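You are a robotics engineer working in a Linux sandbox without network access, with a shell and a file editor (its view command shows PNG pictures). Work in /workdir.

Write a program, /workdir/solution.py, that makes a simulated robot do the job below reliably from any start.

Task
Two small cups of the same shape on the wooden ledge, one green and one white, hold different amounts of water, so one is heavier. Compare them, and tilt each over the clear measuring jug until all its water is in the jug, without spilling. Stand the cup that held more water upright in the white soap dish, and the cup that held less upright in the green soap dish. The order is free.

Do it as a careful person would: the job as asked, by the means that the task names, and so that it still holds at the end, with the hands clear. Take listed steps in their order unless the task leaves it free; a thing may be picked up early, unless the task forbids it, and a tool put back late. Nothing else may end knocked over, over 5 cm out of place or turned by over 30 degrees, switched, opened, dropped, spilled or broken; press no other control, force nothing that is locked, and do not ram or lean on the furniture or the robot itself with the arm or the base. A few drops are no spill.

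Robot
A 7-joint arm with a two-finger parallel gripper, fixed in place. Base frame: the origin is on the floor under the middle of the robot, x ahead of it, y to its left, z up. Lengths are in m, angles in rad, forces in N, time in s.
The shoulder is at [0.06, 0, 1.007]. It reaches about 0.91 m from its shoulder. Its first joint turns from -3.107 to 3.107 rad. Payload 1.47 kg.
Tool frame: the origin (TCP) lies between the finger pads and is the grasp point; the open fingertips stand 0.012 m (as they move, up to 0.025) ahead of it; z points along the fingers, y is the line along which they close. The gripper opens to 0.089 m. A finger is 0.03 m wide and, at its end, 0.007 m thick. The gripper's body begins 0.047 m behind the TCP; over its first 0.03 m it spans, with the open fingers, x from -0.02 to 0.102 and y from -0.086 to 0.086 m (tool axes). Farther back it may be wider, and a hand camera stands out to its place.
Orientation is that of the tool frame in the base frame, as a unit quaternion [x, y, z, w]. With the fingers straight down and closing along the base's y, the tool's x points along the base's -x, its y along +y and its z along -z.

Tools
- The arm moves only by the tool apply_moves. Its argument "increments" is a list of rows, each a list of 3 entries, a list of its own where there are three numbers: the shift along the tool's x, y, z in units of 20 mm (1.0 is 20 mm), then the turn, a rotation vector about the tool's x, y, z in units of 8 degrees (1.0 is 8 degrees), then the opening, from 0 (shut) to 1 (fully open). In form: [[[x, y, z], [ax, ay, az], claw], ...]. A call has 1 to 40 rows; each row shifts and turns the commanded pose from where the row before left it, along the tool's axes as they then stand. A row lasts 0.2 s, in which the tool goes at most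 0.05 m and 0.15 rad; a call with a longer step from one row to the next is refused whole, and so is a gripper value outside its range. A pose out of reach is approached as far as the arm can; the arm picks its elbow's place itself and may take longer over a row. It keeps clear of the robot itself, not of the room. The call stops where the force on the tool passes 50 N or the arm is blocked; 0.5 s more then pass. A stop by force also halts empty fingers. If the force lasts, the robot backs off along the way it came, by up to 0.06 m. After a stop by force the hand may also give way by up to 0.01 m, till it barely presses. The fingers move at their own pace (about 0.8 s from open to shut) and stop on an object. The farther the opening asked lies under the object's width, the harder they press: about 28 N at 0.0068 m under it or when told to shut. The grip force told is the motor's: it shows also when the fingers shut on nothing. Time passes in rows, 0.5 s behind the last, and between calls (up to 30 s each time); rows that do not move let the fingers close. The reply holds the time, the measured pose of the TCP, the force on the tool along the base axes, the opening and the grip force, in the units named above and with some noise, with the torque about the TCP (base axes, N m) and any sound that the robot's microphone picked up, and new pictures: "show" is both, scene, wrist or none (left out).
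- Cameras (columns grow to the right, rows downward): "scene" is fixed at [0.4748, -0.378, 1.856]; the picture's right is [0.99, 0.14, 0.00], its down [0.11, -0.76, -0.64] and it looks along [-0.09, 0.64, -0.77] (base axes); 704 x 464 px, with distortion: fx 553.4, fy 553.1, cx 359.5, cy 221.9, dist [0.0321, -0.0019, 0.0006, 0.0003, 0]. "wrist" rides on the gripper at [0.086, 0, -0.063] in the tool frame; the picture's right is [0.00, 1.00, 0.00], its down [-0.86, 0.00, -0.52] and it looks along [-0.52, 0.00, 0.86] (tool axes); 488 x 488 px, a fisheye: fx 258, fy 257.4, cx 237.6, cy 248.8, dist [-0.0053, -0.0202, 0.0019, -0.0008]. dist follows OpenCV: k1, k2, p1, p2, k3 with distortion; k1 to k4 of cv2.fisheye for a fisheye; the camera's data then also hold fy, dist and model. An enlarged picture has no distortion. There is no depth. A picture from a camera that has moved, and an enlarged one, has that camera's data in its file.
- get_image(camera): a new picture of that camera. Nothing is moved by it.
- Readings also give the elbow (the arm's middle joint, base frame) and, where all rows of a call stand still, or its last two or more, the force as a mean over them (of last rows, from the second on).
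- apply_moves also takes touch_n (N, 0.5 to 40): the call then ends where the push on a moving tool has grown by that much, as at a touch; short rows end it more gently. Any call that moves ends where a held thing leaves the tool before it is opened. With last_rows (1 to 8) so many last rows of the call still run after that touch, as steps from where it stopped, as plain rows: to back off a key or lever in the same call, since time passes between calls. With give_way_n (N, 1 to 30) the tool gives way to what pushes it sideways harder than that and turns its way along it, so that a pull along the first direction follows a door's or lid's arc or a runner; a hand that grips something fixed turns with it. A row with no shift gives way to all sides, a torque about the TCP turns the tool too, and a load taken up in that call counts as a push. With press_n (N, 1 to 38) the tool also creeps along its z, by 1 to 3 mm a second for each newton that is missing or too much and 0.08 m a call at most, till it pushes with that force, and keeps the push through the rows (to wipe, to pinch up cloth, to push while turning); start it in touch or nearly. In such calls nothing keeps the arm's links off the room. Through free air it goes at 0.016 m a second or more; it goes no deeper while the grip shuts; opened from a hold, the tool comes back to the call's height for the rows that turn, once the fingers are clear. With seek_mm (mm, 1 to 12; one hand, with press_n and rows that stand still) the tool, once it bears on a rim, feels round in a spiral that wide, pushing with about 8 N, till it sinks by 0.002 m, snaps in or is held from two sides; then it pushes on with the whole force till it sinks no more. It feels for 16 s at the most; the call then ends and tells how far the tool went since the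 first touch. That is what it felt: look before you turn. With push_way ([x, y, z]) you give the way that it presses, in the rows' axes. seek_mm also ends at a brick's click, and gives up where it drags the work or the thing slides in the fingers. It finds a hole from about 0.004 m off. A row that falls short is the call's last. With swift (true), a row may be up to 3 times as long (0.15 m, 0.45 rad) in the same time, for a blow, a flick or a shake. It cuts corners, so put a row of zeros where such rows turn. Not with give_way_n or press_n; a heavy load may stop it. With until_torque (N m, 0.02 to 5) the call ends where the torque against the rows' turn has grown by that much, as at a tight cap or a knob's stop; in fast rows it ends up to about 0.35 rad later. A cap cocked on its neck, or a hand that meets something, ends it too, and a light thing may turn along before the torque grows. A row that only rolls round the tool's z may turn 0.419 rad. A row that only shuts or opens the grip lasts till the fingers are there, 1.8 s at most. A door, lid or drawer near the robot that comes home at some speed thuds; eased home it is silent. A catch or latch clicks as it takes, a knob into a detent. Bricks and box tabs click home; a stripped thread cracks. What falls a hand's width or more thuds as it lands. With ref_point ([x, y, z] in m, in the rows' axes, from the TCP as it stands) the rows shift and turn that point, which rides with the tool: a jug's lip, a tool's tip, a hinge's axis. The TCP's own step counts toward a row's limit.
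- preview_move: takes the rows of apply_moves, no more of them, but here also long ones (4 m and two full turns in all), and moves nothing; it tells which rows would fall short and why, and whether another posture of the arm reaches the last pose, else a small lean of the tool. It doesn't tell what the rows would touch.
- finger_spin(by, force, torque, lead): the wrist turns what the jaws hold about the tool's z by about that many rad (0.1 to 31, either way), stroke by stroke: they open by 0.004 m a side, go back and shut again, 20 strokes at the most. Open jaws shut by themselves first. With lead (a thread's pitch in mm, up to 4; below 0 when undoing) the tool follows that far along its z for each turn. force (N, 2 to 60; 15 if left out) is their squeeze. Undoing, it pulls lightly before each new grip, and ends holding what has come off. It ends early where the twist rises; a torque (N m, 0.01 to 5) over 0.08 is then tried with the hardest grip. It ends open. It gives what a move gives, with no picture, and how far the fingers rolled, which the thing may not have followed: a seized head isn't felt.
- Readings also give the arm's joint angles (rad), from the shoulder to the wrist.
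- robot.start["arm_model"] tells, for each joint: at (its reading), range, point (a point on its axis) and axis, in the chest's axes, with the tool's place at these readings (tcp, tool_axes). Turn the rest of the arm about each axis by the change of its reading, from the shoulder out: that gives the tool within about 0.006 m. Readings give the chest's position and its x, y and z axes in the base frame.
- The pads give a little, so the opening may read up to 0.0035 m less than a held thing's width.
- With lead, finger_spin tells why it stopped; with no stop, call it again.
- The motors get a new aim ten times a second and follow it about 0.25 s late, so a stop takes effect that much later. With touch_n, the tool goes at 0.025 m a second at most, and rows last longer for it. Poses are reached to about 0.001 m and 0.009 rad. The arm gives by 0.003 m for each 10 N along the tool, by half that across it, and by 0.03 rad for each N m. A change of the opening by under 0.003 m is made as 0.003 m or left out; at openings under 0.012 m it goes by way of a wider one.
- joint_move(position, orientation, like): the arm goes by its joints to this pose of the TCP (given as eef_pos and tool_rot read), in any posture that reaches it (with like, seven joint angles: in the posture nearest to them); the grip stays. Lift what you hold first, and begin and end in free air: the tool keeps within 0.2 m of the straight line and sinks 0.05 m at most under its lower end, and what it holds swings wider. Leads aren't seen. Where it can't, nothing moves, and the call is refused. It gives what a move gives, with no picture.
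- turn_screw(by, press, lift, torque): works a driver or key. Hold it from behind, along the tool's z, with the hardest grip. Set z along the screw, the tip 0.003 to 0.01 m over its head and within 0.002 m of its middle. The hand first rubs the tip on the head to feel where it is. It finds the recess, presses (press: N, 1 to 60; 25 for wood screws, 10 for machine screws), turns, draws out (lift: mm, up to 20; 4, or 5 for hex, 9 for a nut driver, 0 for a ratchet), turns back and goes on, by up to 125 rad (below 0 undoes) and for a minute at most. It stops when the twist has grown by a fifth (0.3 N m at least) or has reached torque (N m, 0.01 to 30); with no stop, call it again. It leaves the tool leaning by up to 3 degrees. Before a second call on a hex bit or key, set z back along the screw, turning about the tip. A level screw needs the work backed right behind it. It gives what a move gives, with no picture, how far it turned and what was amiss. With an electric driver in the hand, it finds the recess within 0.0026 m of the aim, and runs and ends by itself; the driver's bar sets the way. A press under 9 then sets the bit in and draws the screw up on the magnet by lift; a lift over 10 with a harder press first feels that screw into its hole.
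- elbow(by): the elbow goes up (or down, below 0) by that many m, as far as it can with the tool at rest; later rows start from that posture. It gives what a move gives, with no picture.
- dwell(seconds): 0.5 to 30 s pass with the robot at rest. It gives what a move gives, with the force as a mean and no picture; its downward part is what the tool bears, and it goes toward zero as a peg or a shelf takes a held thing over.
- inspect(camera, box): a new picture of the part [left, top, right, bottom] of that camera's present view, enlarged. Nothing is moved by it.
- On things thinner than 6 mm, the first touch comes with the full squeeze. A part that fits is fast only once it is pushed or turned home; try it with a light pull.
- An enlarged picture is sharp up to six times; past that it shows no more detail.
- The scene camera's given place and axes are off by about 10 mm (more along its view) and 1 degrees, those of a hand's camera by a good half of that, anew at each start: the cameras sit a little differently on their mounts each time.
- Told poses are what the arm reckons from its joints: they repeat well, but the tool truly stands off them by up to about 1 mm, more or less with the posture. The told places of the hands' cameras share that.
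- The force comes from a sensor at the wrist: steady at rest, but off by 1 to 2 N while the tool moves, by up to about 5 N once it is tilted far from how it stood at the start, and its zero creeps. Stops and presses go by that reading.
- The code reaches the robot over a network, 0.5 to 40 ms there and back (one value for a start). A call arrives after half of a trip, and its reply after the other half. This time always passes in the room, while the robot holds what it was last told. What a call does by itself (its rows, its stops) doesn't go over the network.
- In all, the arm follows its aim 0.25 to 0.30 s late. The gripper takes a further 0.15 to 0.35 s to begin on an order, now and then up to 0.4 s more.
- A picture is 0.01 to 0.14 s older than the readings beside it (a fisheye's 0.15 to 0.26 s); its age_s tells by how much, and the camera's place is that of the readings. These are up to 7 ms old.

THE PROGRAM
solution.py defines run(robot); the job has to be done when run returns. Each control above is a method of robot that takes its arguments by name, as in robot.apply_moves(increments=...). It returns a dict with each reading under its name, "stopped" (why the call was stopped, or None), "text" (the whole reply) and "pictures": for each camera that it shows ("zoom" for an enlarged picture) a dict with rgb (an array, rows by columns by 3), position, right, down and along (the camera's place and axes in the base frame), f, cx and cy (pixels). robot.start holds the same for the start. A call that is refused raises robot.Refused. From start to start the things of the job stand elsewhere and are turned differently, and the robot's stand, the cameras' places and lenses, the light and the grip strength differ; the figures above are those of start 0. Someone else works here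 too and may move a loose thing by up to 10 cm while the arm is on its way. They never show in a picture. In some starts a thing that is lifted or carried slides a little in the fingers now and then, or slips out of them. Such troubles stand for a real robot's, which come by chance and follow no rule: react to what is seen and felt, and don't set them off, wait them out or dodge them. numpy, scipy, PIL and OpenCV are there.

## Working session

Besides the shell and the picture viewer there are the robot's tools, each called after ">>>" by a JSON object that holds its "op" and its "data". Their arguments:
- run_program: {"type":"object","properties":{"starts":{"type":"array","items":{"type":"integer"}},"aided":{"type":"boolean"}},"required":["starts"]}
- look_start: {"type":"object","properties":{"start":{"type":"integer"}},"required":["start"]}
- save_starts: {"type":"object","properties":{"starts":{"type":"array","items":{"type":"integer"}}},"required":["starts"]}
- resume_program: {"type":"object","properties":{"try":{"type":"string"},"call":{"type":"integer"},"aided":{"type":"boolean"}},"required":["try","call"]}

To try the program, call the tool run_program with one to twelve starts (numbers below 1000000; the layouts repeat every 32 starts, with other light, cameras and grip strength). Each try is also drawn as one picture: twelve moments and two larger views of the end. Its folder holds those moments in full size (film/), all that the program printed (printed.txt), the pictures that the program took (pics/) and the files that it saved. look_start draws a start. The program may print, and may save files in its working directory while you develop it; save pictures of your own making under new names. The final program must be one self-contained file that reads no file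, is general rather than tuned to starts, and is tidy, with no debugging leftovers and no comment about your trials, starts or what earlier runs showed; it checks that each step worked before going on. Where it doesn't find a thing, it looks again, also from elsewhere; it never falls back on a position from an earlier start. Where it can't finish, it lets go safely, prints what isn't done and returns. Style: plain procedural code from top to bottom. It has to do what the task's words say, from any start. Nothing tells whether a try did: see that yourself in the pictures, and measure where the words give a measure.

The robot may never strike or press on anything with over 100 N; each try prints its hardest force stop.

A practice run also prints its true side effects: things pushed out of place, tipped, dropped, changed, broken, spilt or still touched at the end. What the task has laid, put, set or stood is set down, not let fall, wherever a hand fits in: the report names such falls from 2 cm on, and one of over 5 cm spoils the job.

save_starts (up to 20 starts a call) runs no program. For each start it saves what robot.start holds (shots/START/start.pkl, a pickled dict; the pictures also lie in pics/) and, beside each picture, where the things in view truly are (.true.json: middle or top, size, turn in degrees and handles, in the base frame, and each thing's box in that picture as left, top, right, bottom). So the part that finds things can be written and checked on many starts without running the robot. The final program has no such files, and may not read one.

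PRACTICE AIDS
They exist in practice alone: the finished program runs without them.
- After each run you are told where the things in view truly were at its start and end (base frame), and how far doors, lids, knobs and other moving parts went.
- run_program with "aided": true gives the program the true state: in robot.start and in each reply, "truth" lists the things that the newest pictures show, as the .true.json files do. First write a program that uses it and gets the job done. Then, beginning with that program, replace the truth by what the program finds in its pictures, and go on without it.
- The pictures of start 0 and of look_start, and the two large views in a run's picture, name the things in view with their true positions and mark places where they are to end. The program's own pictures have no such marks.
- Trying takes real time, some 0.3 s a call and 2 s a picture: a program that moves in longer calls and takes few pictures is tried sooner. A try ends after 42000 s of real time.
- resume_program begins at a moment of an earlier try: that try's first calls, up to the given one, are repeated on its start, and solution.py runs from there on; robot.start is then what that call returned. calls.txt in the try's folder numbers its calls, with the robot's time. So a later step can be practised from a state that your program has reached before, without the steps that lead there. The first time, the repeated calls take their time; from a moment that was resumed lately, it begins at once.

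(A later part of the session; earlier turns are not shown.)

```bash
cd /workdir && ls && cat src/a_head.py && cat dev/res.py && cat dev/wrap.py
```

```text
dev
lay.py
pics
runs
shots
solution.py
src
src_v14
src_v21
srcx
start0
"""Compare the water in two cups, pour both into the jug and stand each in its soap dish."""
import cv2
import numpy as np
from scipy import ndimage, optimize
from scipy.spatial.transform import Rotation

UP = np.array([0.0, 0.0, 1.0])
DEG = np.pi / 180

# Sizes of the things, in metres.
CUP_R, CUP_H, CUP_MOUTH_R, CUP_FLOOR_R, CUP_DEPTH = 0.0298, 0.053, 0.0267, 0.0226, 0.046
JUG_R, JUG_H, JUG_SPOUT, JUG_HANDLE, JUG_TAPER = 0.0605, 0.145, 0.073, 0.101, 0.08
DISH_L, DISH_W, DISH_H, DISH_FLOOR = 0.110, 0.079, 0.022, 0.004
LEDGE_H, LEDGE_DEPTH, LEDGE_SLIT = 0.93, 0.2, 0.004

# How far the wrist's bend lies behind the TCP and beside the tool's axis, and at most from the shoulder.
WRIST_BACK, WRIST_ASIDE, WRIST_REACH = 0.247, 0.076, 0.65

# How a cup is held: fingers slanting down by PITCH, camera on top, TCP just under the rim.
PITCH = 45 * DEG
GRASP_H = 0.046
SPAN = 0.089
OPEN, SHUT, LOOSE, AJAR = 0.86, 0.5, 0.8, 0.35

# Heights of the TCP over the ledge, and its least distance from the wall on the way.
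SURVEY_H, CARRY_H, HOVER_H = 0.36, 0.225, 0.10
WALL_ROOM = 0.06

# The room that the hand should have beside the things; it may come that much nearer to the wall.
SPARE = 0.006

# A thing that is seen farther than this from its noted place has been moved.
MOVED = 0.007

CUPS = ("green cup", "white cup")
DISHES = ("green dish", "white dish")
JUG = "clear jug"


# ---------------------------------------------------------------- geometry

def heading(yaw):
    return np.array([np.cos(yaw), np.sin(yaw), 0.0])


def turned(vector):
    return Rotation.from_rotvec(vector).as_matrix()


def wrapped(angle):
    return (angle + np.pi) % (2 * np.pi) - np.pi


def apart(one, other):
    """The level distance between places."""
    return np.linalg.norm(one[..., :2] - other[..., :2], axis=-1)


def combinations(*ranges):
    return np.stack(np.meshgrid(*ranges), axis=-1).reshape(-1, len(ranges))


def tool_axes(yaw, pitch):
    """The tool's axes when it points towards yaw and down by pitch, with the camera on top."""
    z = heading(yaw) * np.cos(pitch) - UP * np.sin(pitch)
    x = heading(yaw) * np.sin(pitch) + UP * np.cos(pitch)
    return np.column_stack([x, np.cross(z, x), z])


def tool_pose(s):
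    reading = s["reading"]
    return np.array(reading["eef_pos"]), Rotation.from_quat(reading["tool_rot"]).as_matrix()


def tool_angles(s, axes):
    """The yaw (within half a turn of the wall's direction) and the pitch of the tool with these axes."""
    yaw = s["facing"] + wrapped(np.arctan2(axes[0, 1], -axes[1, 1]) - s["facing"])
    return np.array([yaw, np.arctan2(-axes[2, 2], axes[2, 0])])


def wrist_bend(s, place, axes):
    """About where the wrist's bend lies for a pose of the tool, with the elbow up."""
    back = place - WRIST_BACK * axes[:, 2]
    aside = axes[:, :2] @ axes[:, :2].T @ (s["shoulder"] + 0.28 * UP - back)
    return back + WRIST_ASIDE * aside / np.linalg.norm(aside)


def bearing(s, point):
    """The direction in which a point lies from the shoulder."""
    return np.arctan2(point[1] - s["shoulder"][1], point[0] - s["shoulder"][0])


def leftwards(s):
    """The direction along the wall, to the left of one who faces it."""
    return heading(s["facing"] + 90 * DEG)


def foot(s, name):
    """The point of the ledge under the middle of a thing."""
    return np.array([*s["things"][name][:2], s["top"]])


def row_middle(s):
    return np.mean([foot(s, name) for name in s["things"]], axis=0)


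def off_wall(s, place, room):
    """A place, drawn back as far as it takes to leave some room to the wall."""
    ahead = heading(s["facing"])
    return place - max(place @ ahead + room - s["wall"], 0) * ahead


def holding_pose(s, rim, yaw):
    """The tool's pose that has the held cup upright, with the middle of its rim at a point."""
    x, z, pitch = s["held"]
    axes = tool_axes(yaw, pitch)
    return rim - axes @ [x, 0.0, z], axes



def run(robot):
    L=pickle.load(open('/workdir/runs/%s/log.pkl'%TRY,'rb'))
    s=[st for _,st,_ in L if st['reading']['time']<=robot.start['time']+0.3][-1]
    nxt=[st for _,st,_ in L if st['reading']['time']>robot.start['time']+0.3][0]
    s=dict(nxt,robot=robot,reading=robot.start,marks={},poured=set())
    del L
    cup=min(CUPS,key=lambda c:apart(foot(s,c),tool_pose(s)[0]))
    try: test(s,cup)
    except Exception: traceback.print_exc()
    print(''.join(l[:150]+'\n' for l in open('out.txt').read().splitlines() if any(k in l for k in('SHORT','check_grip','set_claw','< pick','< pour'))))
def test(s,cup):
    pick_up(s,cup) and pour(s,cup)


# ======== development only
import pickle, sys, traceback, time as _time
_LOG=[]; _OUT=open('out.txt','w',buffering=1); _D=[0]
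np.set_printoptions(precision=3,suppress=True,linewidth=200)
def _p(*a): print('  '*_D[0],*a,file=_OUT)
def _short(v):
    if isinstance(v,dict): return '{}'
    if isinstance(v,(tuple,list)): return '('+','.join(_short(x) for x in v[:6])+')'
    if isinstance(v,np.ndarray): return '' if v.ndim>1 else str(v)
    if isinstance(v,float): return '%.4g'%v
    return str(v)
def _trace(name,enter=True):
    f=globals()[name]
    def g(s,*a,**k):
        if enter: _p('>',name,_short(a),'t',s['reading']['time'])
        _D[0]+=1
        try: r=f(s,*a,**k)
        finally: _D[0]-=1
        extra=''
        if name=='check_grip' and s['held'] is not None:
            extra='held %s %.1f'%((s['held'][:2]*1000).round(1),s['held'][2]/DEG)
            for t in s['reading'].get('truth',[]):
                if t['name']=='candle cup' and np.linalg.norm(t['centre']-tool_pose(s)[0])<0.06: extra+=' TRUE tilt %s pitch %.1f %s'%(t['tilt'],tool_angles(s,tool_pose(s)[1])[1]/DEG,(tool_pose(s)[1].T@(t['centre']-tool_pose(s)[0])*1000).round(1))
        if name in('survey','hover_over'): extra='mount %s top %.4f wall %.3f facing %.1f'%((s['mount']*1000).round(1),s['top'],s['wall'],s['facing']/DEG)
        if name=='find': extra=_short(a)+_short(s['things'][a[0]])
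        if name=='set_claw': extra=str([s['reading'][k] for k in('opening','grip_force','contact_force')])
        if name=='still_there': extra=_short(max([fitted(s,*a,s['things'][a[1]],s['top']+h) for h in ((-.003,0,.003) if a[1] in CUPS else (0,))],key=lambda t:t[1]))
        if name=='freest_yaw': extra='yaw %.0f room %.4f'%((r[0]-s['facing'])/DEG,r[1])
        if name=='freest_pour': extra='way %.0f room %.4f'%((r[0][0]-s['facing'])/DEG,r[1])
        _p('<',name,'' if enter else _short(a),_short(r),extra); return r
    globals()[name]=g
for _n in 'survey slide_jug hover_over pick_up pour set_down put_in stands_in serve'.split(): _trace(_n)
for _n in 'find jug_gone set_claw check_grip still_there fit_cup water_depth freest_yaw freest_pour'.split(): _trace(_n,False)
_follow=follow
def follow(s,path,**o):
    ok=_follow(s,path,**o); r=s['reading']
    if not ok: _p('SHORT',r['time'],((tool_pose(s)[0]-path[-1][0])*1000).round(1),(r['stopped'] or '')[:90],r['opening'],r['contact_force'],'' if r['stopped'] else r['joint angles'])
    if 'sound' in r['text']: _p('SOUND',[l for l in r['text'].splitlines() if 'sound' in l])
    return ok
def _posture(name):
    f=globals()[name]
    def g(s,*a):
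        r=s['reading']; f(s,*a)
        if s['reading'] is not r: _p(name.upper(),r['joint angles'],'->',s['reading']['joint angles'],s['reading']['stopped'],'laden'*s['laden'])
    globals()[name]=g
_posture('unwind'); _posture('raise_elbow')
_prepared=prepared
def prepared(s,picture):
    st={k:(dict((a,np.copy(b)) for a,b in v.items()) if k=='things' else dict(v) if k=='water' else v) for k,v in s.items() if k not in('robot','marks','reading')}
    st['reading']={k:v for k,v in s['reading'].items() if k!='pictures'}
    _LOG.append(([f.name for f in traceback.extract_stack()[-7:-1] if f.name!='g'],st,picture)); return _prepared(s,picture)
_run=run
def run(robot):
    try: _run(robot)
    except Exception: traceback.print_exc(file=_OUT); print('CRASH',traceback.format_exc()[-600:])
    pickle.dump(_LOG,open('log.pkl','wb')); _p('cpu',_time.process_time())
```

```bash
cd /workdir && cat src/e_job.py
```

```text
# ---------------------------------------------------------------- the steps of the job

def slide_jug(s, shift):
    """Pinch the jug's rim, clear of spout and handle, and slide the jug on the ledge; tell whether it went."""
    if not find(s, JUG):
        return False
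    before = foot(s, JUG)
    if any(apart(before + shift, foot(s, name)) < min(JUG_R + CUP_R, apart(before, foot(s, name)))
           for name in CUPS + DISHES):
        return False
    grips = [(side, s["facing"] + side * angle * DEG) for side in (-1, 1) for angle in (90, 105, 120, 135)]
    side, outwards = min(grips, key=lambda grip: abs(np.cos(grip[1] - s["things"][JUG][2])))
    yaw = outwards - side * 90 * DEG
    place = before + (JUG_R - 0.003) * heading(outwards) + (JUG_H + 0.002) * UP
    high = off_wall(s, place + (CARRY_H - JUG_H) * UP, WALL_ROOM), tool_axes(yaw, 52 * DEG)
    axes = turned(np.cross(UP, heading(outwards)) * JUG_TAPER) @ high[1]
    s["claw"] = AJAR
    if travel(s, *high) and not jug_gone(s, look(s)) and go(s, place, axes, 0.005, touch_n=4):
        set_claw(s, 0.0)
        go(s, place + shift, axes, 0.004, touch_n=8)
        set_claw(s, AJAR)
        go(s, tool_pose(s)[0] + 0.04 * UP, axes, 0.005)
    go(s, off_wall(s, np.array([*tool_pose(s)[0][:2], high[0][2]]), WALL_ROOM), high[1], 0.01)
    s["claw"] = OPEN
    find(s, JUG)
    s["slid"] += foot(s, JUG) - before
    return apart(foot(s, JUG), before) > MOVED


def make_room(s, cup):
    """Slide the jug along the wall, a little at a time, while it leaves the hand no room at a dish or the cup."""
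    for name in DISHES + (cup,):
        for _ in range(3):
            offset = (foot(s, JUG) - foot(s, name)) @ leftwards(s)
            tight = abs(offset) < 0.18 and freest_yaw(s, foot(s, name), PITCH, OPEN, cup)[1] < SPARE
            if not (tight and slide_jug(s, np.copysign(0.035, offset) * leftwards(s))):
                break


def look_into(s, cup, view):
    """Measure the exact place of the cup under the hand and the depth of its water."""
    rim = foot(s, cup) + CUP_H * UP
    view = close_up(s, view, rim)
    rim, upright, fit = fit_cup(s, view, rim)
    if fit < 0.35:
        return False
    s["things"][cup][:2] = rim[:2]
    before, depth = s["water"].get(cup), water_depth(s, view, rim, upright)
    if None not in (before, depth) and depth < before - 0.002:
        print(f"The {cup} holds less water than before: some seems to be spilt.")
    s["water"][cup] = depth
    if cup not in s["poured"]:
        s["marks"].setdefault(cup, []).append(mark(s, view, rim - CUP_H * UP, ring(CUP_R, CUP_H, 4)[:, 0]))
        calibrate(s)
    return True


def hover_over(s, cup):
    """Bring the open hand just over a cup, watching that it and the jug stay in place, and look into it."""
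    confirmed = False
    for _ in range(5):
        rise(s)
        s["wall"] = max(s["wall"], foot(s, cup) @ heading(s["facing"]) + CUP_R)
        make_room(s, cup)
        s["claw"], base, jug = OPEN, foot(s, cup), foot(s, JUG)
        yaw, room = freest_yaw(s, base, PITCH, OPEN, cup)
        axes = tool_axes(yaw, PITCH)
        if (room > 0 and travel(s, off_wall(s, base + CARRY_H * UP, WALL_ROOM), axes)
                and (confirmed or not jug_gone(s, look(s))) and go(s, base + HOVER_H * UP, axes, 0.005, touch_n=5)):
            view = look(s)
            if (confirmed or not jug_gone(s, view)) and still_there(s, view, cup) and look_into(s, cup, view):
                return True
        if not (find(s, cup) and find(s, JUG)):
            return False
        confirmed = apart(jug, foot(s, JUG)) < MOVED and apart(base, foot(s, cup)) < MOVED
    return False


def compare(s):
    """Look into both cups; give them in the order less water, more water, or None if that stays unclear."""
    for _ in range(3):
        if not all(hover_over(s, cup) for cup in CUPS):
            return None
        depths = [s["water"][cup] for cup in CUPS]
        if None not in depths and abs(depths[0] - depths[1]) > 0.001:
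            print(", ".join(f"{cup}: {1000 * s['water'][cup]:.0f} mm of water" for cup in CUPS))
            return sorted(CUPS, key=s["water"].get)
    return None


def holding(s, cup):
    """Whether the cup is still between the fingers; if not, it is to be looked for under the hand."""
    if s["held"] is not None and s["reading"]["opening"] < SHUT * SPAN + 0.004:
        s["held"], s["laden"] = None, False
        s["things"][cup][:2] = tool_pose(s)[0][:2]
        print(f"The {cup} is no longer in the fingers.")
    return s["held"] is not None


def check_grip(s, cup):
    """Measure how the held cup sits in the fingers; give the wrist picture and the depth of the water."""
    view, (place, axes) = look(s), tool_pose(s)
    rim = place + axes @ [s["held"][0], 0, s["held"][1]]
    near = close_up(s, view, rim)
    rim, cup_axes, fit = fit_cup(s, near, rim, 24 * DEG, s["water"][cup])
    if fit < 0.3:
        return view, None
    (x, _, z), up = axes.T @ (rim - place), axes.T @ cup_axes[:, 2]
    s["held"] = np.array([x, z, np.arctan2(-up[2], up[0])])
    return view, water_depth(s, near, rim, cup_axes)


def pick_up(s, cup):
    """Take a cup by its sides and lift it to the carrying height."""
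    if np.linalg.norm(foot(s, cup) + HOVER_H * UP - tool_pose(s)[0]) > 0.008 and not hover_over(s, cup):
        return False
    base, axes = foot(s, cup), tool_pose(s)[1]
    place = base + GRASP_H * UP
    if not (go(s, base + HOVER_H * UP, axes) and go(s, place, axes, 0.005, touch_n=4)
            and still_there(s, look(s), cup)):
        return False
    s["marks"].pop(cup, None)
    set_claw(s, SHUT)
    if abs(s["reading"]["opening"] - 2 * CUP_R) > 0.008:
        set_claw(s, OPEN)
        return False
    x, _, z = axes.T @ UP * (CUP_H - GRASP_H)
    s["held"], s["laden"] = np.array([x, z, PITCH]), cup not in s["poured"]
    if go(s, off_wall(s, place + 0.008 * UP, CUP_R + 0.014), axes, 0.004):
        go(s, off_wall(s, base + CARRY_H * UP, WALL_ROOM), axes, 0.01)
    if holding(s, cup):
        check_grip(s, cup)
    return holding(s, cup)


def pour(s, cup):
    """Tilt the held cup over the jug, in one brisk turn about its lip, till it is seen to be empty."""
    tilts, confirmed = np.linspace(0, 108, 19) * DEG, False
    for _ in range(4):
        rise(s)
        plan, room = freest_pour(s, cup)
        arrived = room > 0 and travel(s, *pouring_poses(s, plan, tilts)[0])
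        if not holding(s, cup):
            return False
        if not arrived:
            continue
        view, _ = check_grip(s, cup)
        if not (confirmed or still_there(s, view, JUG)):
            before = foot(s, JUG)
            if not (find(s, JUG) and holding(s, cup)):
                return False
            confirmed = apart(before, foot(s, JUG)) < MOVED
            continue
        poses = pouring_poses(s, plan, tilts)
        tipped = go(s, *poses[0]) and follow(s, poses + [poses[-1]] * 12)
        reached = np.argmax([np.sum(axes * tool_pose(s)[1]) for _, axes in poses])
        follow(s, poses[reached::-1])
        if tipped:
            s["water"][cup], s["laden"] = 0.0, False
        if not holding(s, cup):
            return False
        depth = check_grip(s, cup)[1]
        if tipped and (depth is None or depth < 0.003):
            s["poured"].add(cup)
            return True
    return False


def set_down(s, cup, spot):
    """Lower the held cup onto a spot just under it, and let go if it is felt to stand there."""
    place, axes = holding_pose(s, spot + CUP_H * UP, tool_angles(s, tool_pose(s)[1])[0])
    if go(s, place + 0.028 * UP, axes, 0.005, touch_n=5):
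        go(s, place - 0.012 * UP, axes, 0.003, touch_n=3)
    if not (holding(s, cup) and s["reading"]["stopped"] and tool_pose(s)[0][2] < place[2] + 0.008):
        return False
    set_claw(s, LOOSE)
    s["held"], s["laden"] = None, False
    s["things"][cup][:2] = spot[:2]
    rise(s)
    return True


def carry_over(s, cup, spot):
    """Bring the held cup, upright, a little way over a spot."""
    rise(s)
    yaw, room = freest_yaw(s, spot, s["held"][2], LOOSE, cup)
    place, axes = holding_pose(s, spot + (CUP_H + 0.05) * UP, yaw)
    high = off_wall(s, np.array([*place[:2], s["top"] + CARRY_H]), WALL_ROOM)
    return room > 0 and travel(s, high, axes) and go(s, place, axes, 0.005, touch_n=5)


def put_in(s, cup, dish):
    """Stand the held cup in the middle of a dish."""
    confirmed = False
    for _ in range(3):
        spot = foot(s, dish) + DISH_FLOOR * UP
        if holding(s, cup) and carry_over(s, cup, spot) and holding(s, cup):
            view, _ = check_grip(s, cup)
            if (confirmed or still_there(s, view, dish)) and set_down(s, cup, spot):
                return True
        if not (holding(s, cup) and find(s, dish)):
            return False
        find(s, JUG)
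        confirmed = apart(spot, foot(s, dish)) < MOVED
    return False


def put_aside(s, cup):
    """If a cup is still held, stand it on a free spot of the ledge."""
    line = off_wall(s, s["middle"] + LEDGE_DEPTH * heading(s["facing"]), 0.6 * LEDGE_DEPTH)
    spots = [np.array([*line[:2], s["top"]]) + aside * leftwards(s) for aside in np.arange(-0.2, 0.21, 0.02)]
    others = np.array([foot(s, name) for name in s["things"] if name != cup])
    for spot in sorted(spots, key=lambda spot: -apart(spot, others).min())[:5]:
        if holding(s, cup) and carry_over(s, cup, spot) and holding(s, cup):
            check_grip(s, cup)
            set_down(s, cup, spot)
    rise(s)


def stands_in(s, cup, dish):
    """Whether a cup that has just been found stands within the floor of a dish."""
    if not (still_there(s, look(s), dish) or find(s, dish)):
        return False
    offset = turned(-s["things"][dish][2] * UP) @ (foot(s, cup) - foot(s, dish))
    return abs(offset[0]) < DISH_L / 2 - CUP_R and abs(offset[1]) < DISH_W / 2 - CUP_R + 0.003


def serve(s, cup, dish):
    """Empty a cup into the jug and stand it in a dish, taking it up anew where a step fails."""
    for _ in range(4):
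        if s["held"] is not None:
            return False
        if pick_up(s, cup) and (cup in s["poured"] or pour(s, cup)):
            put_in(s, cup, dish)
        put_aside(s, cup)
        if holding(s, cup):
            print(f"There is no safe place to let go of the {cup}.")
            return False
        if not find(s, cup):
            return False
        if cup in s["poured"] and stands_in(s, cup, dish):
            return True
    return False


def run(robot):
    start = robot.start
    s = dict(
        robot=robot,
        reading=start,      # the robot's latest reply
        claw=OPEN,          # the opening that is asked for
        shoulder=np.add(start["chest position"], start["arm_model"]["point"][0]),
        mount=np.zeros(6),  # how the wrist camera sits off its told place (shift, turn)
        marks={},           # where pictures showed each thing that has not moved since
        grey=None,          # the tones of something colourless
        top=LEDGE_H,        # the height of the ledge
        facing=0.0,         # the direction in which the wall lies
        wall=None,          # the wall's distance in that direction
        middle=None,        # the middle of the row of things
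        things={},          # x, y and yaw of each thing of the job
        tall=[],            # cylinders round other tall things
        slid=np.zeros(3),   # how far the hand has slid the jug
        held=None,          # the held cup's rim (x, z in the tool) and the pitch that has it upright
        laden=False,        # whether water is being carried
        water={},           # the depth of water in each cup
        poured=set())       # the cups that are emptied
    if not survey(s):
        print("Nothing is done: the cups, the dishes and the jug were not all found.")
        return
    order = compare(s)
    if order is None:
        rise(s)
        print("Nothing is done: the water in the cups could not be compared.")
        return
    goals = dict(zip(order, ("green dish", "white dish")))
    for cup in CUPS[::-1]:
        serve(s, cup, goals[cup])
    if s["held"] is None and np.linalg.norm(s["slid"]) > 0.043:
        slide_jug(s, s["slid"] * [1, 1, 0] * (0.02 / np.linalg.norm(s["slid"]) - 1))
    if np.linalg.norm(s["slid"]) > 0.05:
        print("Not done: the jug was slid aside and is not back in its place.")
    for cup in CUPS:
        if cup not in s["poured"]:
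            print(f"Not done: the {cup} is neither emptied into the jug nor in the {goals[cup]}.")
        elif find(s, cup) and (stands_in(s, cup, goals[cup]) or serve(s, cup, goals[cup])):
            print(f"The {cup} is emptied into the jug and stands in the {goals[cup]}.")
        else:
            print(f"Not done: the {cup} is emptied, but does not stand in the {goals[cup]}.")
```

```bash
cd /workdir && cat src/b_move.py src/c_see.py
```

```text
# ---------------------------------------------------------------- moving

def call(s, control, **arguments):
    """Use one of the robot's controls and keep its reply; tell whether it was neither refused nor stopped."""
    try:
        s["reading"] = control(**arguments)
    except s["robot"].Refused:
        return False
    return not s["reading"]["stopped"]


def follow(s, path, **options):
    """Take the tool through a list of poses; tell whether it got to the last one."""
    for first in range(0, len(path), 40):
        place, axes = tool_pose(s)
        rows = []
        for next_place, next_axes in path[first:first + 40]:
            shift = axes.T @ (next_place - place)
            turn = Rotation.from_matrix(axes.T @ next_axes).as_rotvec()
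            rows.append([(shift / 0.02).tolist(), (turn / (8 * DEG)).tolist(), s["claw"]])
            place, axes = next_place, next_axes
        if not call(s, s["robot"].apply_moves, increments=rows, **options):
            return False
    place, axes = tool_pose(s)
    return (np.linalg.norm(place - path[-1][0]) < 0.005
            and Rotation.from_matrix(axes.T @ path[-1][1]).magnitude() < 0.04)


def shares(count, eased=True):
    """The shares of a way that are done after each of a little more than so many rows."""
    even = np.linspace(0, 1, int(count) + 3)[1:]
    return (1 - np.cos(np.pi * even)) / 2 if eased else even


def straight(start, end, step, eased=True):
    """Poses along the straight way between two poses, on average a step apart."""
    turn = Rotation.from_matrix(start[1].T @ end[1]).as_rotvec()
    count = max(np.linalg.norm(end[0] - start[0]) / step, np.linalg.norm(turn) / 0.07)
    return [(start[0] + k * (end[0] - start[0]), start[1] @ turned(k * turn)) for k in shares(count, eased)]


def go(s, place, axes, step=0.015, **options):
    path = straight(tool_pose(s), (place, axes), step, eased="touch_n" not in options)
    return follow(s, path, **options)


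def rise(s):
    """Go up to the carrying height; once over the cups, also draw back from the wall."""
    place, axes = tool_pose(s)
    for height, room in ((HOVER_H, 0), (CARRY_H, WALL_ROOM)):
        if place[2] < s["top"] + height - 0.01:
            go(s, off_wall(s, np.array([*place[:2], s["top"] + height]), room), axes, 0.01)


def set_claw(s, claw):
    s["claw"] = claw
    s["reading"] = s["robot"].apply_moves(increments=[[[0, 0, 0], [0, 0, 0], claw]] * 2)


def raise_elbow(s, leeway):
    """Raise the elbow if it has swung aside, about the line from shoulder to wrist, by more than an angle."""
    line = wrist_bend(s, *tool_pose(s)) - s["shoulder"]
    now, upright = np.cross(line, [s["reading"]["elbow"] - s["shoulder"], UP])
    if now @ upright < np.cos(leeway) * np.linalg.norm(now) * np.linalg.norm(upright):
        call(s, s["robot"].elbow, by=0.2)


def glide(s, place, axes):
    """Go straight to a pose with the fingers' line level, in short legs after which the elbow is kept up."""
    here, axes_here = tool_pose(s)
    angles = tool_angles(s, axes_here)
    shift, swing = place - here, tool_angles(s, axes) - angles
    count = max(np.linalg.norm(shift) / (0.013 if s["laden"] else 0.02), np.linalg.norm(swing) / 0.07)
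    legs = 1 + int((apart(place, here) + WRIST_BACK * np.cos(PITCH) * abs(swing[0])) / 0.15)
    for leg in range(legs):
        parts = (leg + shares(count / legs)) / legs
        arrived = follow(s, [(here + k * shift, tool_axes(*angles + k * swing)) for k in parts])
        if s["reading"]["stopped"]:
            return False
        raise_elbow(s, 15 * DEG)
    return arrived


def unwind(s):
    """Turn the first and the third joint back, with the upper arm upright, as that hardly moves the hand."""
    if glide(s, s["shoulder"] + 0.41 * heading(s["facing"]) + 0.5 * UP, tool_axes(s["facing"], PITCH)):
        raise_elbow(s, 5 * DEG)
        if abs(s["reading"]["joint angles"][1]) < 0.15:
            call(s, s["robot"].joint_move, position=s["reading"]["eef_pos"], orientation=s["reading"]["tool_rot"],
                 like=[float(s["facing"]), 0.0, 0.0, 0.6, 0.0, 1.76, 0.0])


def travel(s, place, axes):
    """Go to a pose high over the things; with an empty hand, first undo a wound-up shoulder."""
    for _ in range(2):
        if s["held"] is None and abs(s["reading"]["joint angles"][2]) > 1.3:
            unwind(s)
        if glide(s, place, axes):
            return True
        if s["reading"]["stopped"]:
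            break
    return False


# ---------------------------------------------------------------- keeping clear

def hand_balls(opening):
    """The hand and its camera as balls (x, y, z, radius) in the tool's frame."""
    wide = (opening - 0.058) / 0.031
    pad, tip = opening / 2, 0.022 - 0.010 * wide
    half = [(x, pad + 0.006, tip - back, 0.009) for x in (-0.009, 0.009) for back in (0.007, 0.02, 0.033)]
    half += [(x, pad + 0.013, tip - 0.045, 0.011) for x in (-0.007, 0.007)]
    half += [(x, 0.058 + 0.013 * wide, -0.038 - 0.013 * wide, 0.012) for x in (-0.005, 0.005)]
    half += [(0, 0.068 + 0.009 * wide, -0.054 - 0.013 * wide, 0.011), (0, 0.056, -0.072, 0.013),
             (0, 0.030, -0.068, 0.027), (0, 0.024, -0.095, 0.031), (0, 0.013, -0.125, 0.037),
             (0.092, 0.005, -0.078, 0.018)]
    middle = [(0, 0, -0.068, 0.027), (-0.04, 0, -0.092, 0.024), (-0.04, 0, -0.112, 0.024),
              (0.06, 0, -0.103, 0.015),
              (0, 0, -0.165, 0.05), (0, 0, -0.21, 0.047), (0, 0, -0.255, 0.052)]
    return np.array(half + [(x, -y, z, r) for x, y, z, r in half] + middle)


def posts(s, but):
    """What stands on the ledge, as upright cones (x, y, radius at the top, height, taper)."""
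    x, y, yaw = s["things"][JUG]
    body, spout = (0, JUG_R, JUG_H, JUG_TAPER), (0.014 - JUG_SPOUT, 0.015, JUG_H, 0.3)
    handle = [(reach, 0.015, JUG_H - 0.008, 0) for reach in (JUG_R + 0.008, JUG_HANDLE - 0.012)]
    jug = [(x + reach * np.cos(yaw), y + reach * np.sin(yaw), *shape) for reach, *shape in (body, spout, *handle)]
    cups = [(*s["things"][name][:2], CUP_R, CUP_H + DISH_FLOOR, 0) for name in CUPS if name != but]
    return np.array(jug + cups + s["tall"])


def gaps(s, poses, opening, but):
    """The least distances of hand and wrist, over some poses, to the wall, the things and the end of the reach."""
    balls = hand_balls(opening)
    wrists = np.array([wrist_bend(s, *pose) for pose in poses])
    middles = np.vstack([place + balls[:, :3] @ axes.T for place, axes in poses] + [wrists])
    radii = np.append(np.tile(balls[:, 3], len(poses)), np.full(len(poses), 0.065))
    things = posts(s, but)
    above = middles[:, 2:] - s["top"] - things[:, 3]
    beside = apart(middles[:, None], things) - things[:, 2] - things[:, 4] * np.minimum(above, 0)
    away = np.where((beside > 0) & (above > 0), np.hypot(beside, above), np.maximum(beside, above))
    return np.array([np.min(s["wall"] - middles @ heading(s["facing"]) - radii),
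                     np.min(away - radii[:, None]),
                     WRIST_REACH - np.linalg.norm(wrists - s["shoulder"], axis=1).max()])


def freest(s, choices, ways, dislikes, opening, but):
    """The choice whose way (a list of poses) is least crowded, and the room that it leaves."""
    rooms = np.array([gaps(s, poses, opening, but) for poses in ways])
    best = np.argmin(np.sum(np.exp(-rooms / 0.008), axis=1) + dislikes)
    return choices[best], min(rooms[best, 0] + SPARE, rooms[best, 1])


def freest_yaw(s, spot, pitch, claw, cup):
    """The hand's best heading for going straight down to a cup's place, and the room that it leaves."""
    yaws = s["facing"] + np.arange(-90, 91, 5) * DEG
    ways = [[(spot + height * UP, tool_axes(yaw, pitch)) for height in np.linspace(GRASP_H, CARRY_H, 13)]
            for yaw in yaws]
    return freest(s, yaws, ways, 0.02 * wrapped(yaws - bearing(s, spot)) ** 2, claw * SPAN, cup)


def pouring_poses(s, plan, tilts):
    """The tool's poses that tilt the held cup about its lip, low over the jug's mouth."""
    towards, skew, inset = plan
    way = heading(towards)
    lip = foot(s, JUG) + JUG_H * UP + 0.016 * way - inset * heading(s["facing"])
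    offset, axes = holding_pose(s, -CUP_R * way, towards + skew)
    poses = []
    for tilt in tilts:
        over = np.interp(tilt / DEG, [0, 20, 35, 60, 85, 110], [0.072, 0.048, 0.032, 0.022, 0.022, 0.032])
        tip = turned(np.cross(UP, way) * tilt)
        poses.append((lip + over * UP + tip @ offset, tip @ axes))
    return poses


def freest_pour(s, cup):
    """The best way of pouring (direction, skew of the hand, inset from the wall), and the room that it leaves."""
    plans = np.array([(s["facing"] + side * angle * DEG, -side * skew * DEG, inset)
                      for side in (-1, 1) for angle in (70, 80, 90, 100, 110, 120)
                      for skew in (0, 8, 16) for inset in (0.0, 0.007, 0.014)])
    ways = [pouring_poses(s, plan, np.linspace(0, 110, 8) * DEG) for plan in plans]
    towards, skews, insets = plans.T
    swings = np.abs(towards - tool_angles(s, tool_pose(s)[1])[0])
    dislikes = 0.08 * (skews / (16 * DEG)) ** 2 + 0.08 * (insets / 0.014) ** 2 + 0.005 * swings
    return freest(s, plans, ways, dislikes, 2 * CUP_R, cup)


# ---------------------------------------------------------------- pictures

def camera_pose(view, mount):
    """The camera's place and axes, corrected by how it sits on its mount (shift, turn)."""
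    axes = np.column_stack([view["right"], view["down"], view["along"]])
    return view["position"] + axes @ mount[:3], axes @ turned(mount[3:])


def project(s, view, points):
    place, axes = camera_pose(view, s["mount"])
    seen = (points - place) @ axes
    if view.get("model") == "fisheye":
        off = np.hypot(seen[..., 0], seen[..., 1]) + 1e-9
        angle = np.minimum(np.arctan2(off, seen[..., 2]), 1.45)
        scale = angle * np.polyval([*view["dist"][::-1], 1], angle ** 2) / off
    else:
        scale = 1 / np.maximum(seen[..., 2], 1e-3)
    return seen[..., :2] * scale[..., None] * [view["f"], view.get("fy", view["f"])] + [view["cx"], view["cy"]]


def sample(image, pixels):
    """An image's values at an array of pixel positions; zero outside it."""
    flat = pixels.reshape(-1, pixels.shape[-2], 2).astype(np.float32)
    return cv2.remap(image, flat, None, cv2.INTER_LINEAR).reshape(pixels.shape[:-1] + image.shape[2:])


def edge_fields(tones, free):
    """Two fields of edge directions, as vectors whose length levels off at 1.

    Field 1 points where the redness grows, which shows clear things against the wood.
    Field 2 has twice the angle of any edge, so that it does not matter which side is the lighter.
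    """
    gx, gy = (cv2.Scharr(tones, -1, dx, 1 - dx) / 32 for dx in (1, 0))
    single = np.dstack([gx[..., 1], gy[..., 1]])
    single /= np.linalg.norm(single, axis=2, keepdims=True) + 0.02
    size = np.sqrt(np.sum(gx * gx + gy * gy, axis=2, keepdims=True))
    double = np.dstack([np.sum(gx * gx - gy * gy, axis=2), np.sum(2 * gx * gy, axis=2)])
    double /= size * (size + 0.04) + 1e-9
    return {1: single * free[..., None], 2: double * free[..., None]}


def free_part(s, view):
    """The part of a wrist picture that is neither outside the lens's circle nor hidden by the hand."""
    rows, columns = np.indices(view["rgb"].shape[:2])
    free = (np.hypot(columns - view["cx"], rows - view["cy"]) < 1.03 * view["f"]).astype(np.float32)
    place, axes = tool_pose(s)
    balls = [ball for ball in hand_balls(s["reading"]["opening"]) if ball[0] < 0.05 and ball[2] > -0.08]
    if s["held"] is not None:
        balls.append((s["held"][0], 0, s["held"][1], CUP_R))
    for *middle, radius in balls:
        middle = place + axes @ middle
        size = view["f"] * np.arcsin(radius / np.linalg.norm(middle - camera_pose(view, s["mount"])[0]))
        cv2.circle(free, np.round(project(s, view, middle)).astype(int).tolist(), int(size) + 4, 0, -1)
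    return free


def prepared(s, picture):
    """A picture with its tones (lightness, redness, greenness), its free part and its edges."""
    rgb = cv2.GaussianBlur(picture["rgb"].astype(np.float32), (0, 0), 0.8 * np.sqrt(picture["f"] / 258))
    red, green, blue = np.moveaxis(np.log(rgb + 10), 2, 0)
    tones = np.dstack([(red + green + blue) / 3, 2 * (red - blue), 2 * (2 * green - red - blue)])
    free = free_part(s, picture) if picture.get("model") == "fisheye" else np.ones_like(red)
    return dict(picture, tones=tones, free=free, edges=edge_fields(tones, free))


def look(s):
    """A wrist picture, taken once the arm has come to rest."""
    s["reading"] = s["robot"].apply_moves(increments=[[[0, 0, 0], [0, 0, 0], s["claw"]]], show="wrist")
    return prepared(s, s["reading"]["pictures"]["wrist"])


def level_grid(middle, reach, step):
    """A square of points in a level plane, laid out as it is seen from above."""
    offsets = np.arange(-reach, reach, step)
    x, y = np.meshgrid(offsets, offsets, indexing="ij")
    return middle + np.dstack([x, y, 0 * x])


# ---------------------------------------------------------------- outlines

def ring(radius, height, count=48):
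    """A level ring as short strokes, each a pair of points."""
    angles = (np.arange(count)[:, None] + [-0.05, 0.05]) * 2 * np.pi / count
    radii = radius(angles) if callable(radius) else radius
    return np.dstack([radii * np.cos(angles), radii * np.sin(angles), height + 0 * angles])


def jug_rim(angles):
    return JUG_R + (JUG_SPOUT - JUG_R) * np.exp(-(wrapped(angles - np.pi) / (20 * DEG)) ** 2)


def dish_rim(angles):
    return ((2 * np.cos(angles) / DISH_L) ** 8 + (2 * np.sin(angles) / DISH_W) ** 8) ** -0.125


def outline(name):
    """The edges by which a thing is known, in its own frame; the jug's handle lies along x."""
    if name in CUPS:
        return ring(CUP_R, CUP_H - 0.001)
    if name in DISHES:
        return ring(dish_rim, DISH_H - 0.001, 72)
    sides = [[(x, side * 0.011, JUG_H - 0.013), (x - side * 0.001, side * 0.011, JUG_H - 0.013)]
             for x in np.linspace(JUG_R + 0.005, JUG_HANDLE - 0.012, 10) for side in (-1, 1)]
    return np.vstack([ring(jug_rim, JUG_H, 72), sides])


def placed(strokes, poses, top):
    """An outline at each of some poses (x, y, yaw) on the ledge."""
    axes = turned(poses[:, 2:] * UP)
    feet = np.column_stack([poses[:, :2], np.full(len(poses), top)])
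    return np.einsum("pij,nkj->pnki", axes, strokes) + feet[:, None, None]


def across(ends, field):
    """What an edge field should hold at strokes with these ends in the picture."""
    way = ends[..., 1, :] - ends[..., 0, :]
    angle = field * np.arctan2(way[..., 0], -way[..., 1])
    return np.stack([np.cos(angle), np.sin(angle)], axis=-1)


def agreement(s, view, strokes, field=2):
    """How well a picture's edges run along outlines (up to 1), and the share of each that is in view."""
    ends = project(s, view, strokes)
    pixels = ends.mean(axis=-2)
    shown = sample(view["free"], pixels).mean(axis=-1)
    fit = np.sum(sample(view["edges"][field], pixels) * across(ends, field), axis=-1).mean(axis=-1)
    return fit / np.maximum(shown, 0.05), shown


def climb(rate, start, steps):
    """The best rated parameters near a start, found on ever finer grids."""
    offsets = combinations(*[np.arange(-2, 3) * step if step else [0.0] for step in steps])
    for scale in (1, 0.4, 0.15):
        tried = start + scale * offsets
        start = tried[np.argmax(rate(tried))]
    return start


def rough_matches(s, view, name, middle, reach):
    """The poses at which a thing's outline best fits the picture, as seen from straight above."""
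    strokes, field, step = outline(name), 1 if name == JUG else 2, 0.002
    half = int(np.abs(strokes[..., :2]).max() * 1.2 / step) + 2
    grid = level_grid(np.array([*middle[:2], s["top"]]), reach + half * step, step)
    pixels = project(s, view, grid + strokes[0, 0, 2] * UP)
    tones = cv2.GaussianBlur(sample(view["tones"], pixels), (0, 0), 0.7)
    edges = edge_fields(tones, cv2.erode(sample(view["free"], pixels), None))[field]
    yaws = np.arange(0, 1 if name in CUPS else 180 if name in DISHES else 360, 4) * DEG
    fits = []
    for yaw in yaws:
        ends = (strokes @ turned(yaw * UP).T)[..., [1, 0]] / step + half
        columns, rows = np.round(ends[:, 0]).astype(int).T
        template = np.zeros((2 * half + 1, 2 * half + 1, 2), np.float32)
        template[rows, columns] = across(ends, field)
        fits.append(cv2.matchTemplate(edges, template, cv2.TM_CCORR) / len(strokes))
    grid, best, best_yaw = grid[half:-half, half:-half], np.max(fits, axis=0), yaws[np.argmax(fits, axis=0)]
    if s["wall"] is not None:
        best[np.abs(s["wall"] - LEDGE_DEPTH / 2 - grid @ heading(s["facing"])) > LEDGE_DEPTH / 2] = 0
    peaks = np.argwhere((best == ndimage.maximum_filter(best, 15)) & (best > 0.12))
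    peaks = sorted(map(tuple, peaks), key=lambda peak: -best[peak])[:5]
    return [np.array([*grid[peak][:2], best_yaw[peak]]) for peak in peaks]


def fitted(s, view, name, pose, top):
    """A rough pose made exact, with its agreement (zero for the wrong colour) and the share in view."""
    strokes, field = outline(name), 1 if name == JUG else 2
    pose = climb(lambda poses: agreement(s, view, placed(strokes, poses, top), field)[0],
                 pose, (0.0012, 0.0012, 0 if name in CUPS else 4 * DEG))
    fit, shown = agreement(s, view, placed(strokes, pose[None], top), field)
    inside = project(s, view, placed(strokes * [0.93, 0.93, 1], pose[None], top)[:, :, 0])
    free = sample(view["free"], inside)[0]
    greenness = sample(view["tones"], inside)[0, :, 2] @ free / max(free.sum(), 1) - s["grey"][2]
    return pose, fit[0] * (name == JUG or (greenness > 0.15) == name.startswith("green")), shown[0]
```

```bash
cd /workdir && cat src/d_find.py
```

```text
# ---------------------------------------------------------------- the first survey

def sightings(s, view, name, middle, reach):
    """The poses near a point at which a picture shows a thing, each with its agreement, the best first."""
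    tried = [fitted(s, view, name, pose, s["top"]) for pose in rough_matches(s, view, name, middle, reach)]
    return sorted([(pose, fit) for pose, fit, shown in tried if fit > 0.55 and shown > 0.55], key=lambda t: -t[1])


def mark(s, view, base, offsets):
    """A record of where a picture shows some points of a thing, given as offsets from its foot."""
    return view, offsets, project(s, view, base + offsets)


def gather(s, views, view):
    """Add a picture to the others, and take each cup and dish to stand where most of them show it."""
    views.append(view)
    for name in CUPS + DISHES:
        view[name] = [(pose, fit, mark(s, view, [*pose[:2], s["top"]], outline(name)[:1, 0] * UP))
                      for pose, fit in sightings(s, view, name, view["position"], 0.6)]
        groups = [[min(other[name], key=lambda seen: apart(seen[0], pose)) for other in views
                   if any(apart(seen[0], pose) < 0.04 for seen in other[name])]
                  for one in views for pose, _, _ in one[name]]
        group = max(groups, key=lambda group: sum(fit for _, fit, _ in group), default=[])
        if len(group) > 1:
            s["things"][name], s["marks"][name] = group[-1][0], [record for _, _, record in group]


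def calibrate(s):
    """Work out the camera's seat, the ledge's height and the things' places that suit all marks best."""
    names = list(s["marks"])
    usual = np.concatenate([np.zeros(6), [LEDGE_H], *[s["things"][name][:2] for name in names]])
    spread = np.array([0.005, 0.005, 0.01] + [0.6 * DEG] * 3 + [0.004] * (1 + 2 * len(names)))

    def misses(values):
        scaled = usual + spread * values
        s["mount"], s["top"] = scaled[:6], scaled[6]
        out = [values[:7]]
        for name, place in zip(names, scaled[7:].reshape(-1, 2)):
            s["things"][name] = np.array([*place, s["things"][name][2]])
            out += [np.ravel(project(s, view, foot(s, name) + offsets) - pixels) / view["f"] / 0.002
                    for view, offsets, pixels in s["marks"][name]]
        return np.concatenate(out)

    rough = optimize.least_squares(misses, np.zeros(len(usual)), loss="soft_l1").x
    misses(optimize.least_squares(misses, rough, loss="cauchy", f_scale=2).x)


def find_wall(s, view, facings):
    """The direction in which the wall lies, from the ledge's long edges, and its distance that way."""
    middle, depths, widths = row_middle(s), np.arange(-0.25, 0.2, 0.001), np.arange(-0.3, 0.3, 0.005)
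    steps = []
    for facing in facings:
        grid = middle + depths[:, None, None] * heading(facing) + widths[:, None] * heading(facing + 90 * DEG)
        pixels = project(s, view, grid)
        slopes = ndimage.gaussian_filter1d(sample(view["tones"], pixels) @ [-1, 1, 0], 2, axis=0, order=1)
        steps.append(np.median(slopes * sample(view["free"], pixels), axis=1))
    best = np.argmax(np.max(steps, axis=1))
    back_edge = depths[np.argmax(steps[best] * (depths > 0.02))]
    return facings[best], middle @ heading(facings[best]) + back_edge + LEDGE_SLIT


def find_tall(s, views):
    """Thin cylinders over the spots of the ledge above which no picture shows anything but pale stuff."""
    ahead, left = heading(s["facing"]), leftwards(s)
    depths = s["wall"] - np.arange(0.005, LEDGE_DEPTH, 0.005)
    widths = row_middle(s) @ left + np.arange(-0.5, 0.5, 0.005)
    grid = depths[:, None, None] * ahead + widths[:, None] * left + s["top"] * UP
    columns = grid + np.arange(0, 0.2, 0.003)[:, None, None, None] * UP
    redness = np.max([sample((view["tones"][..., 1] - s["grey"][1]) * view["free"], project(s, view, columns))
                      for view in views], axis=(0, 1))
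    pale = ndimage.binary_opening(redness < 0.6 * np.median(redness), iterations=3)
    pale &= apart(grid, foot(s, JUG)) > JUG_HANDLE
    return [(x, y, 0.028, SURVEY_H, 0) for x, y, _ in grid[pale & ~ndimage.binary_erosion(pale)]]


def survey(s):
    """Turn the camera up and find the things, the wall and whatever else stands tall on the ledge."""
    views, first = [], prepared(s, s["reading"]["pictures"]["wrist"])
    tones = first["tones"][first["free"] > 0]
    s["grey"] = np.median(tones[tones[:, 0] > np.percentile(tones[:, 0], 80)], axis=0)
    gather(s, views, first)

    start = tool_pose(s)
    for share in (1, 0.5, 0, -0.5):
        here, yaw = tool_pose(s), share * bearing(s, start[0])
        there = np.array([*s["shoulder"][:2], start[0][2]]) + 0.35 * heading(yaw), tool_axes(yaw, 65 * DEG)
        halfway = (here[0] + there[0]) / 2, here[1] @ turned(-s["reading"]["joint angles"][6] / 2 * UP)
        follow(s, straight(here, halfway, 0.02, False) + straight(halfway, there, 0.02, False))
        gather(s, views, look(s))
        if s["things"]:
            break
    else:
        return False
    s["facing"], s["wall"] = find_wall(s, views[-1], bearing(s, row_middle(s)) + np.arange(-80, 80, 1.5) * DEG)

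    for aside in (0, 0.05, -0.05):
        for side in (0, 1, -1, 0):
            place = row_middle(s) + (aside + 0.15 * side) * leftwards(s)
            place = off_wall(s, place + SURVEY_H * UP, LEDGE_DEPTH - 0.01)
            travel(s, place, tool_axes(s["facing"] + 40 * side * DEG, (50 if side else 75) * DEG))
            gather(s, views, look(s))
            calibrate(s)
            if not side:
                s["facing"], s["wall"] = find_wall(s, views[-1], s["facing"] + np.arange(-15, 15, 0.25) * DEG)
        jugs = sightings(s, views[-1], JUG, views[-1]["position"], 0.15)
        if jugs and len(s["things"]) == len(CUPS + DISHES):
            s["things"][JUG] = jugs[0][0]
            s["middle"], s["tall"] = row_middle(s), find_tall(s, views)
            if find(s, JUG):
                return True
    return False


# ---------------------------------------------------------------- finding things again

def still_there(s, view, name):
    """Whether a picture shows a thing, or the part of it that can be in view, where it was last found."""
    tried = [fitted(s, view, name, s["things"][name], s["top"] + height)
             for height in ((-0.003, 0, 0.003) if name in CUPS else (0,))]
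    return any(fit > (0.68 if name in DISHES else 0.55) and shown > 0.04 for _, fit, shown in tried)


def jug_gone(s, view):
    """Whether a picture that has the jug's noted place in view, from the side, lacks its silhouette there."""
    points = foot(s, JUG) + np.vstack([ring(JUG_R, JUG_H), ring(JUG_R - JUG_TAPER * JUG_H, 0.002)])[:, 0]
    corners = cv2.convexHull(project(s, view, points).astype(np.float32), clockwise=True, returnPoints=False)
    hull = points[corners.ravel()]
    sides = [np.linspace(one, other, int(np.linalg.norm(other - one) / 0.008) + 2)
             for one, other in zip(hull, np.roll(hull, -1, axis=0))]
    strokes = np.vstack([np.stack([side[:-1], side[1:]], axis=1) for side in sides])
    shifts = combinations([-0.003, 0, 0.003], [-0.003, 0, 0.003], [0])[:, None, None]
    fits, shown = np.mean([agreement(s, view, strokes + shifts, field) for field in (1, 2)], axis=0)
    return fits.max() < 0.3 and shown.min() > 0.15


def lookout(s, name, point):
    """A pose high over the ledge from which a thing at a point is seen past the fingers and what they hold."""
    left = leftwards(s)
    if s["held"] is None:
        yaw, pitch, back = s["facing"], 65 * DEG, 0.07
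    else:
        way, back = (tool_pose(s)[1][:, 0], 0.14) if name == JUG else (foot(s, name) - s["middle"], 0.19)
        yaw, pitch = s["facing"] + np.copysign(65 * DEG, way @ left), s["held"][2]
    place = point - back * heading(yaw) + SURVEY_H * UP
    aside = (place - s["middle"]) @ left
    place, axes = off_wall(s, place + (np.clip(aside, -0.2, 0.2) - aside) * left, 0.12), tool_axes(yaw, pitch)
    stretch = wrist_bend(s, place, axes) - s["shoulder"]
    return place - stretch * max(1 - 0.92 * WRIST_REACH / np.linalg.norm(stretch), 0), axes


def find(s, name):
    """Look for a thing from above, from further places if need be; a new place counts once it is seen twice."""
    rise(s)
    noted = foot(s, name)
    for aside in (0, -0.09, 0.09, -0.18, 0.18):
        point = noted + aside * leftwards(s)
        for _ in range(3):
            travel(s, *lookout(s, name, point))
            seen = sightings(s, look(s), name, noted, 0.2 if name in CUPS else 0.125)
            if not seen:
                break
            pose = seen[0][0]
            if apart(pose, point) < MOVED:
                s["things"][name] = pose
                if apart(pose, noted) > MOVED:
                    s["marks"].pop(name, None)
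                return True
            point = np.array([*pose[:2], s["top"]])
    print(f"The {name} was not found.")
    return False


# ---------------------------------------------------------------- looking into a cup

def close_up(s, view, rim):
    """An enlarged picture of what lies round a cup's rim."""
    pixels = project(s, view, rim + ring(1.5 * CUP_R, 0)[:, 0]).clip(0, np.array(view["free"].shape[::-1]) - 1)
    box = np.concatenate([pixels.min(axis=0), pixels.max(axis=0)]).astype(int).tolist()
    return prepared(s, s["robot"].inspect(camera="wrist", box=box)["pictures"]["zoom"])


def inner_radius(depth):
    return CUP_FLOOR_R + (CUP_MOUTH_R - CUP_FLOOR_R) * depth / CUP_DEPTH


def fit_cup(s, view, rim, most_tilt=0.0, water=0.0):
    """The middle of a cup's rim, its axes (tilted about the fingers' line at most) and how well the rim fits."""
    axes = turned(tool_angles(s, tool_pose(s)[1])[0] * UP)
    lip = np.vstack([ring(CUP_R, -0.001, 32), ring((CUP_R + CUP_MOUTH_R) / 2, 0, 32), ring(CUP_MOUTH_R, -0.001, 32)])
    whole = np.vstack([lip, ring(CUP_FLOOR_R, -CUP_DEPTH)])

    def rate(tried, strokes=whole):
        tilts = axes @ turned(tried[:, 3:] * [0, 1, 0])
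        lines = np.einsum("pij,nkj->pnki", tilts, strokes, optimize=True)
        if water and strokes is whole:
            surfaces = ring(inner_radius(water), 0) + (water - CUP_DEPTH) * tilts[:, None, None, :, 2]
            lines = np.hstack([lines, surfaces])
        return agreement(s, view, lines + (rim + tried[:, :3] @ axes.T)[:, None, None])[0]

    tried = combinations(np.linspace(-0.009, 0.009, 31), np.linspace(-0.0048, 0.0048, 17),
                         np.linspace(-0.015, 0.009, 17), [0.0])
    tried = tried[np.argmax(rate(tried, lip))] + combinations(
        np.linspace(-0.003, 0.003, 13), [-0.0006, 0, 0.0006], np.linspace(-0.0045, 0.0045, 7),
        np.arange(-most_tilt, most_tilt + 0.01, 1.5 * DEG))
    best = climb(rate, tried[np.argmax(rate(tried))], (0.0002, 0.0002, 0.0005, min(most_tilt, 0.5 * DEG)))
    return rim + axes @ best[:3], axes @ turned([0, best[3], 0]), rate(best[None], lip)[0]


def water_depth(s, view, rim, axes):
    """The height over a cup's floor of the clearest line round its inner wall; None if there is none."""
    depths = np.arange(-0.003, CUP_DEPTH - 0.005, 0.0005)
    wall = rim + np.array([ring(inner_radius(depth), depth - CUP_DEPTH, 128)[:, 0] for depth in depths]) @ axes.T
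    slopes = ndimage.gaussian_filter(sample(view["tones"], project(s, view, wall)), (2, 3, 0), order=(1, 0, 0),
                                     mode=("nearest", "wrap", "nearest"))
    lines = np.median(np.linalg.norm(slopes, axis=2), axis=1)
    return depths[np.argmax(lines)] if lines.max() > 2.5 * np.median(lines) else None
```

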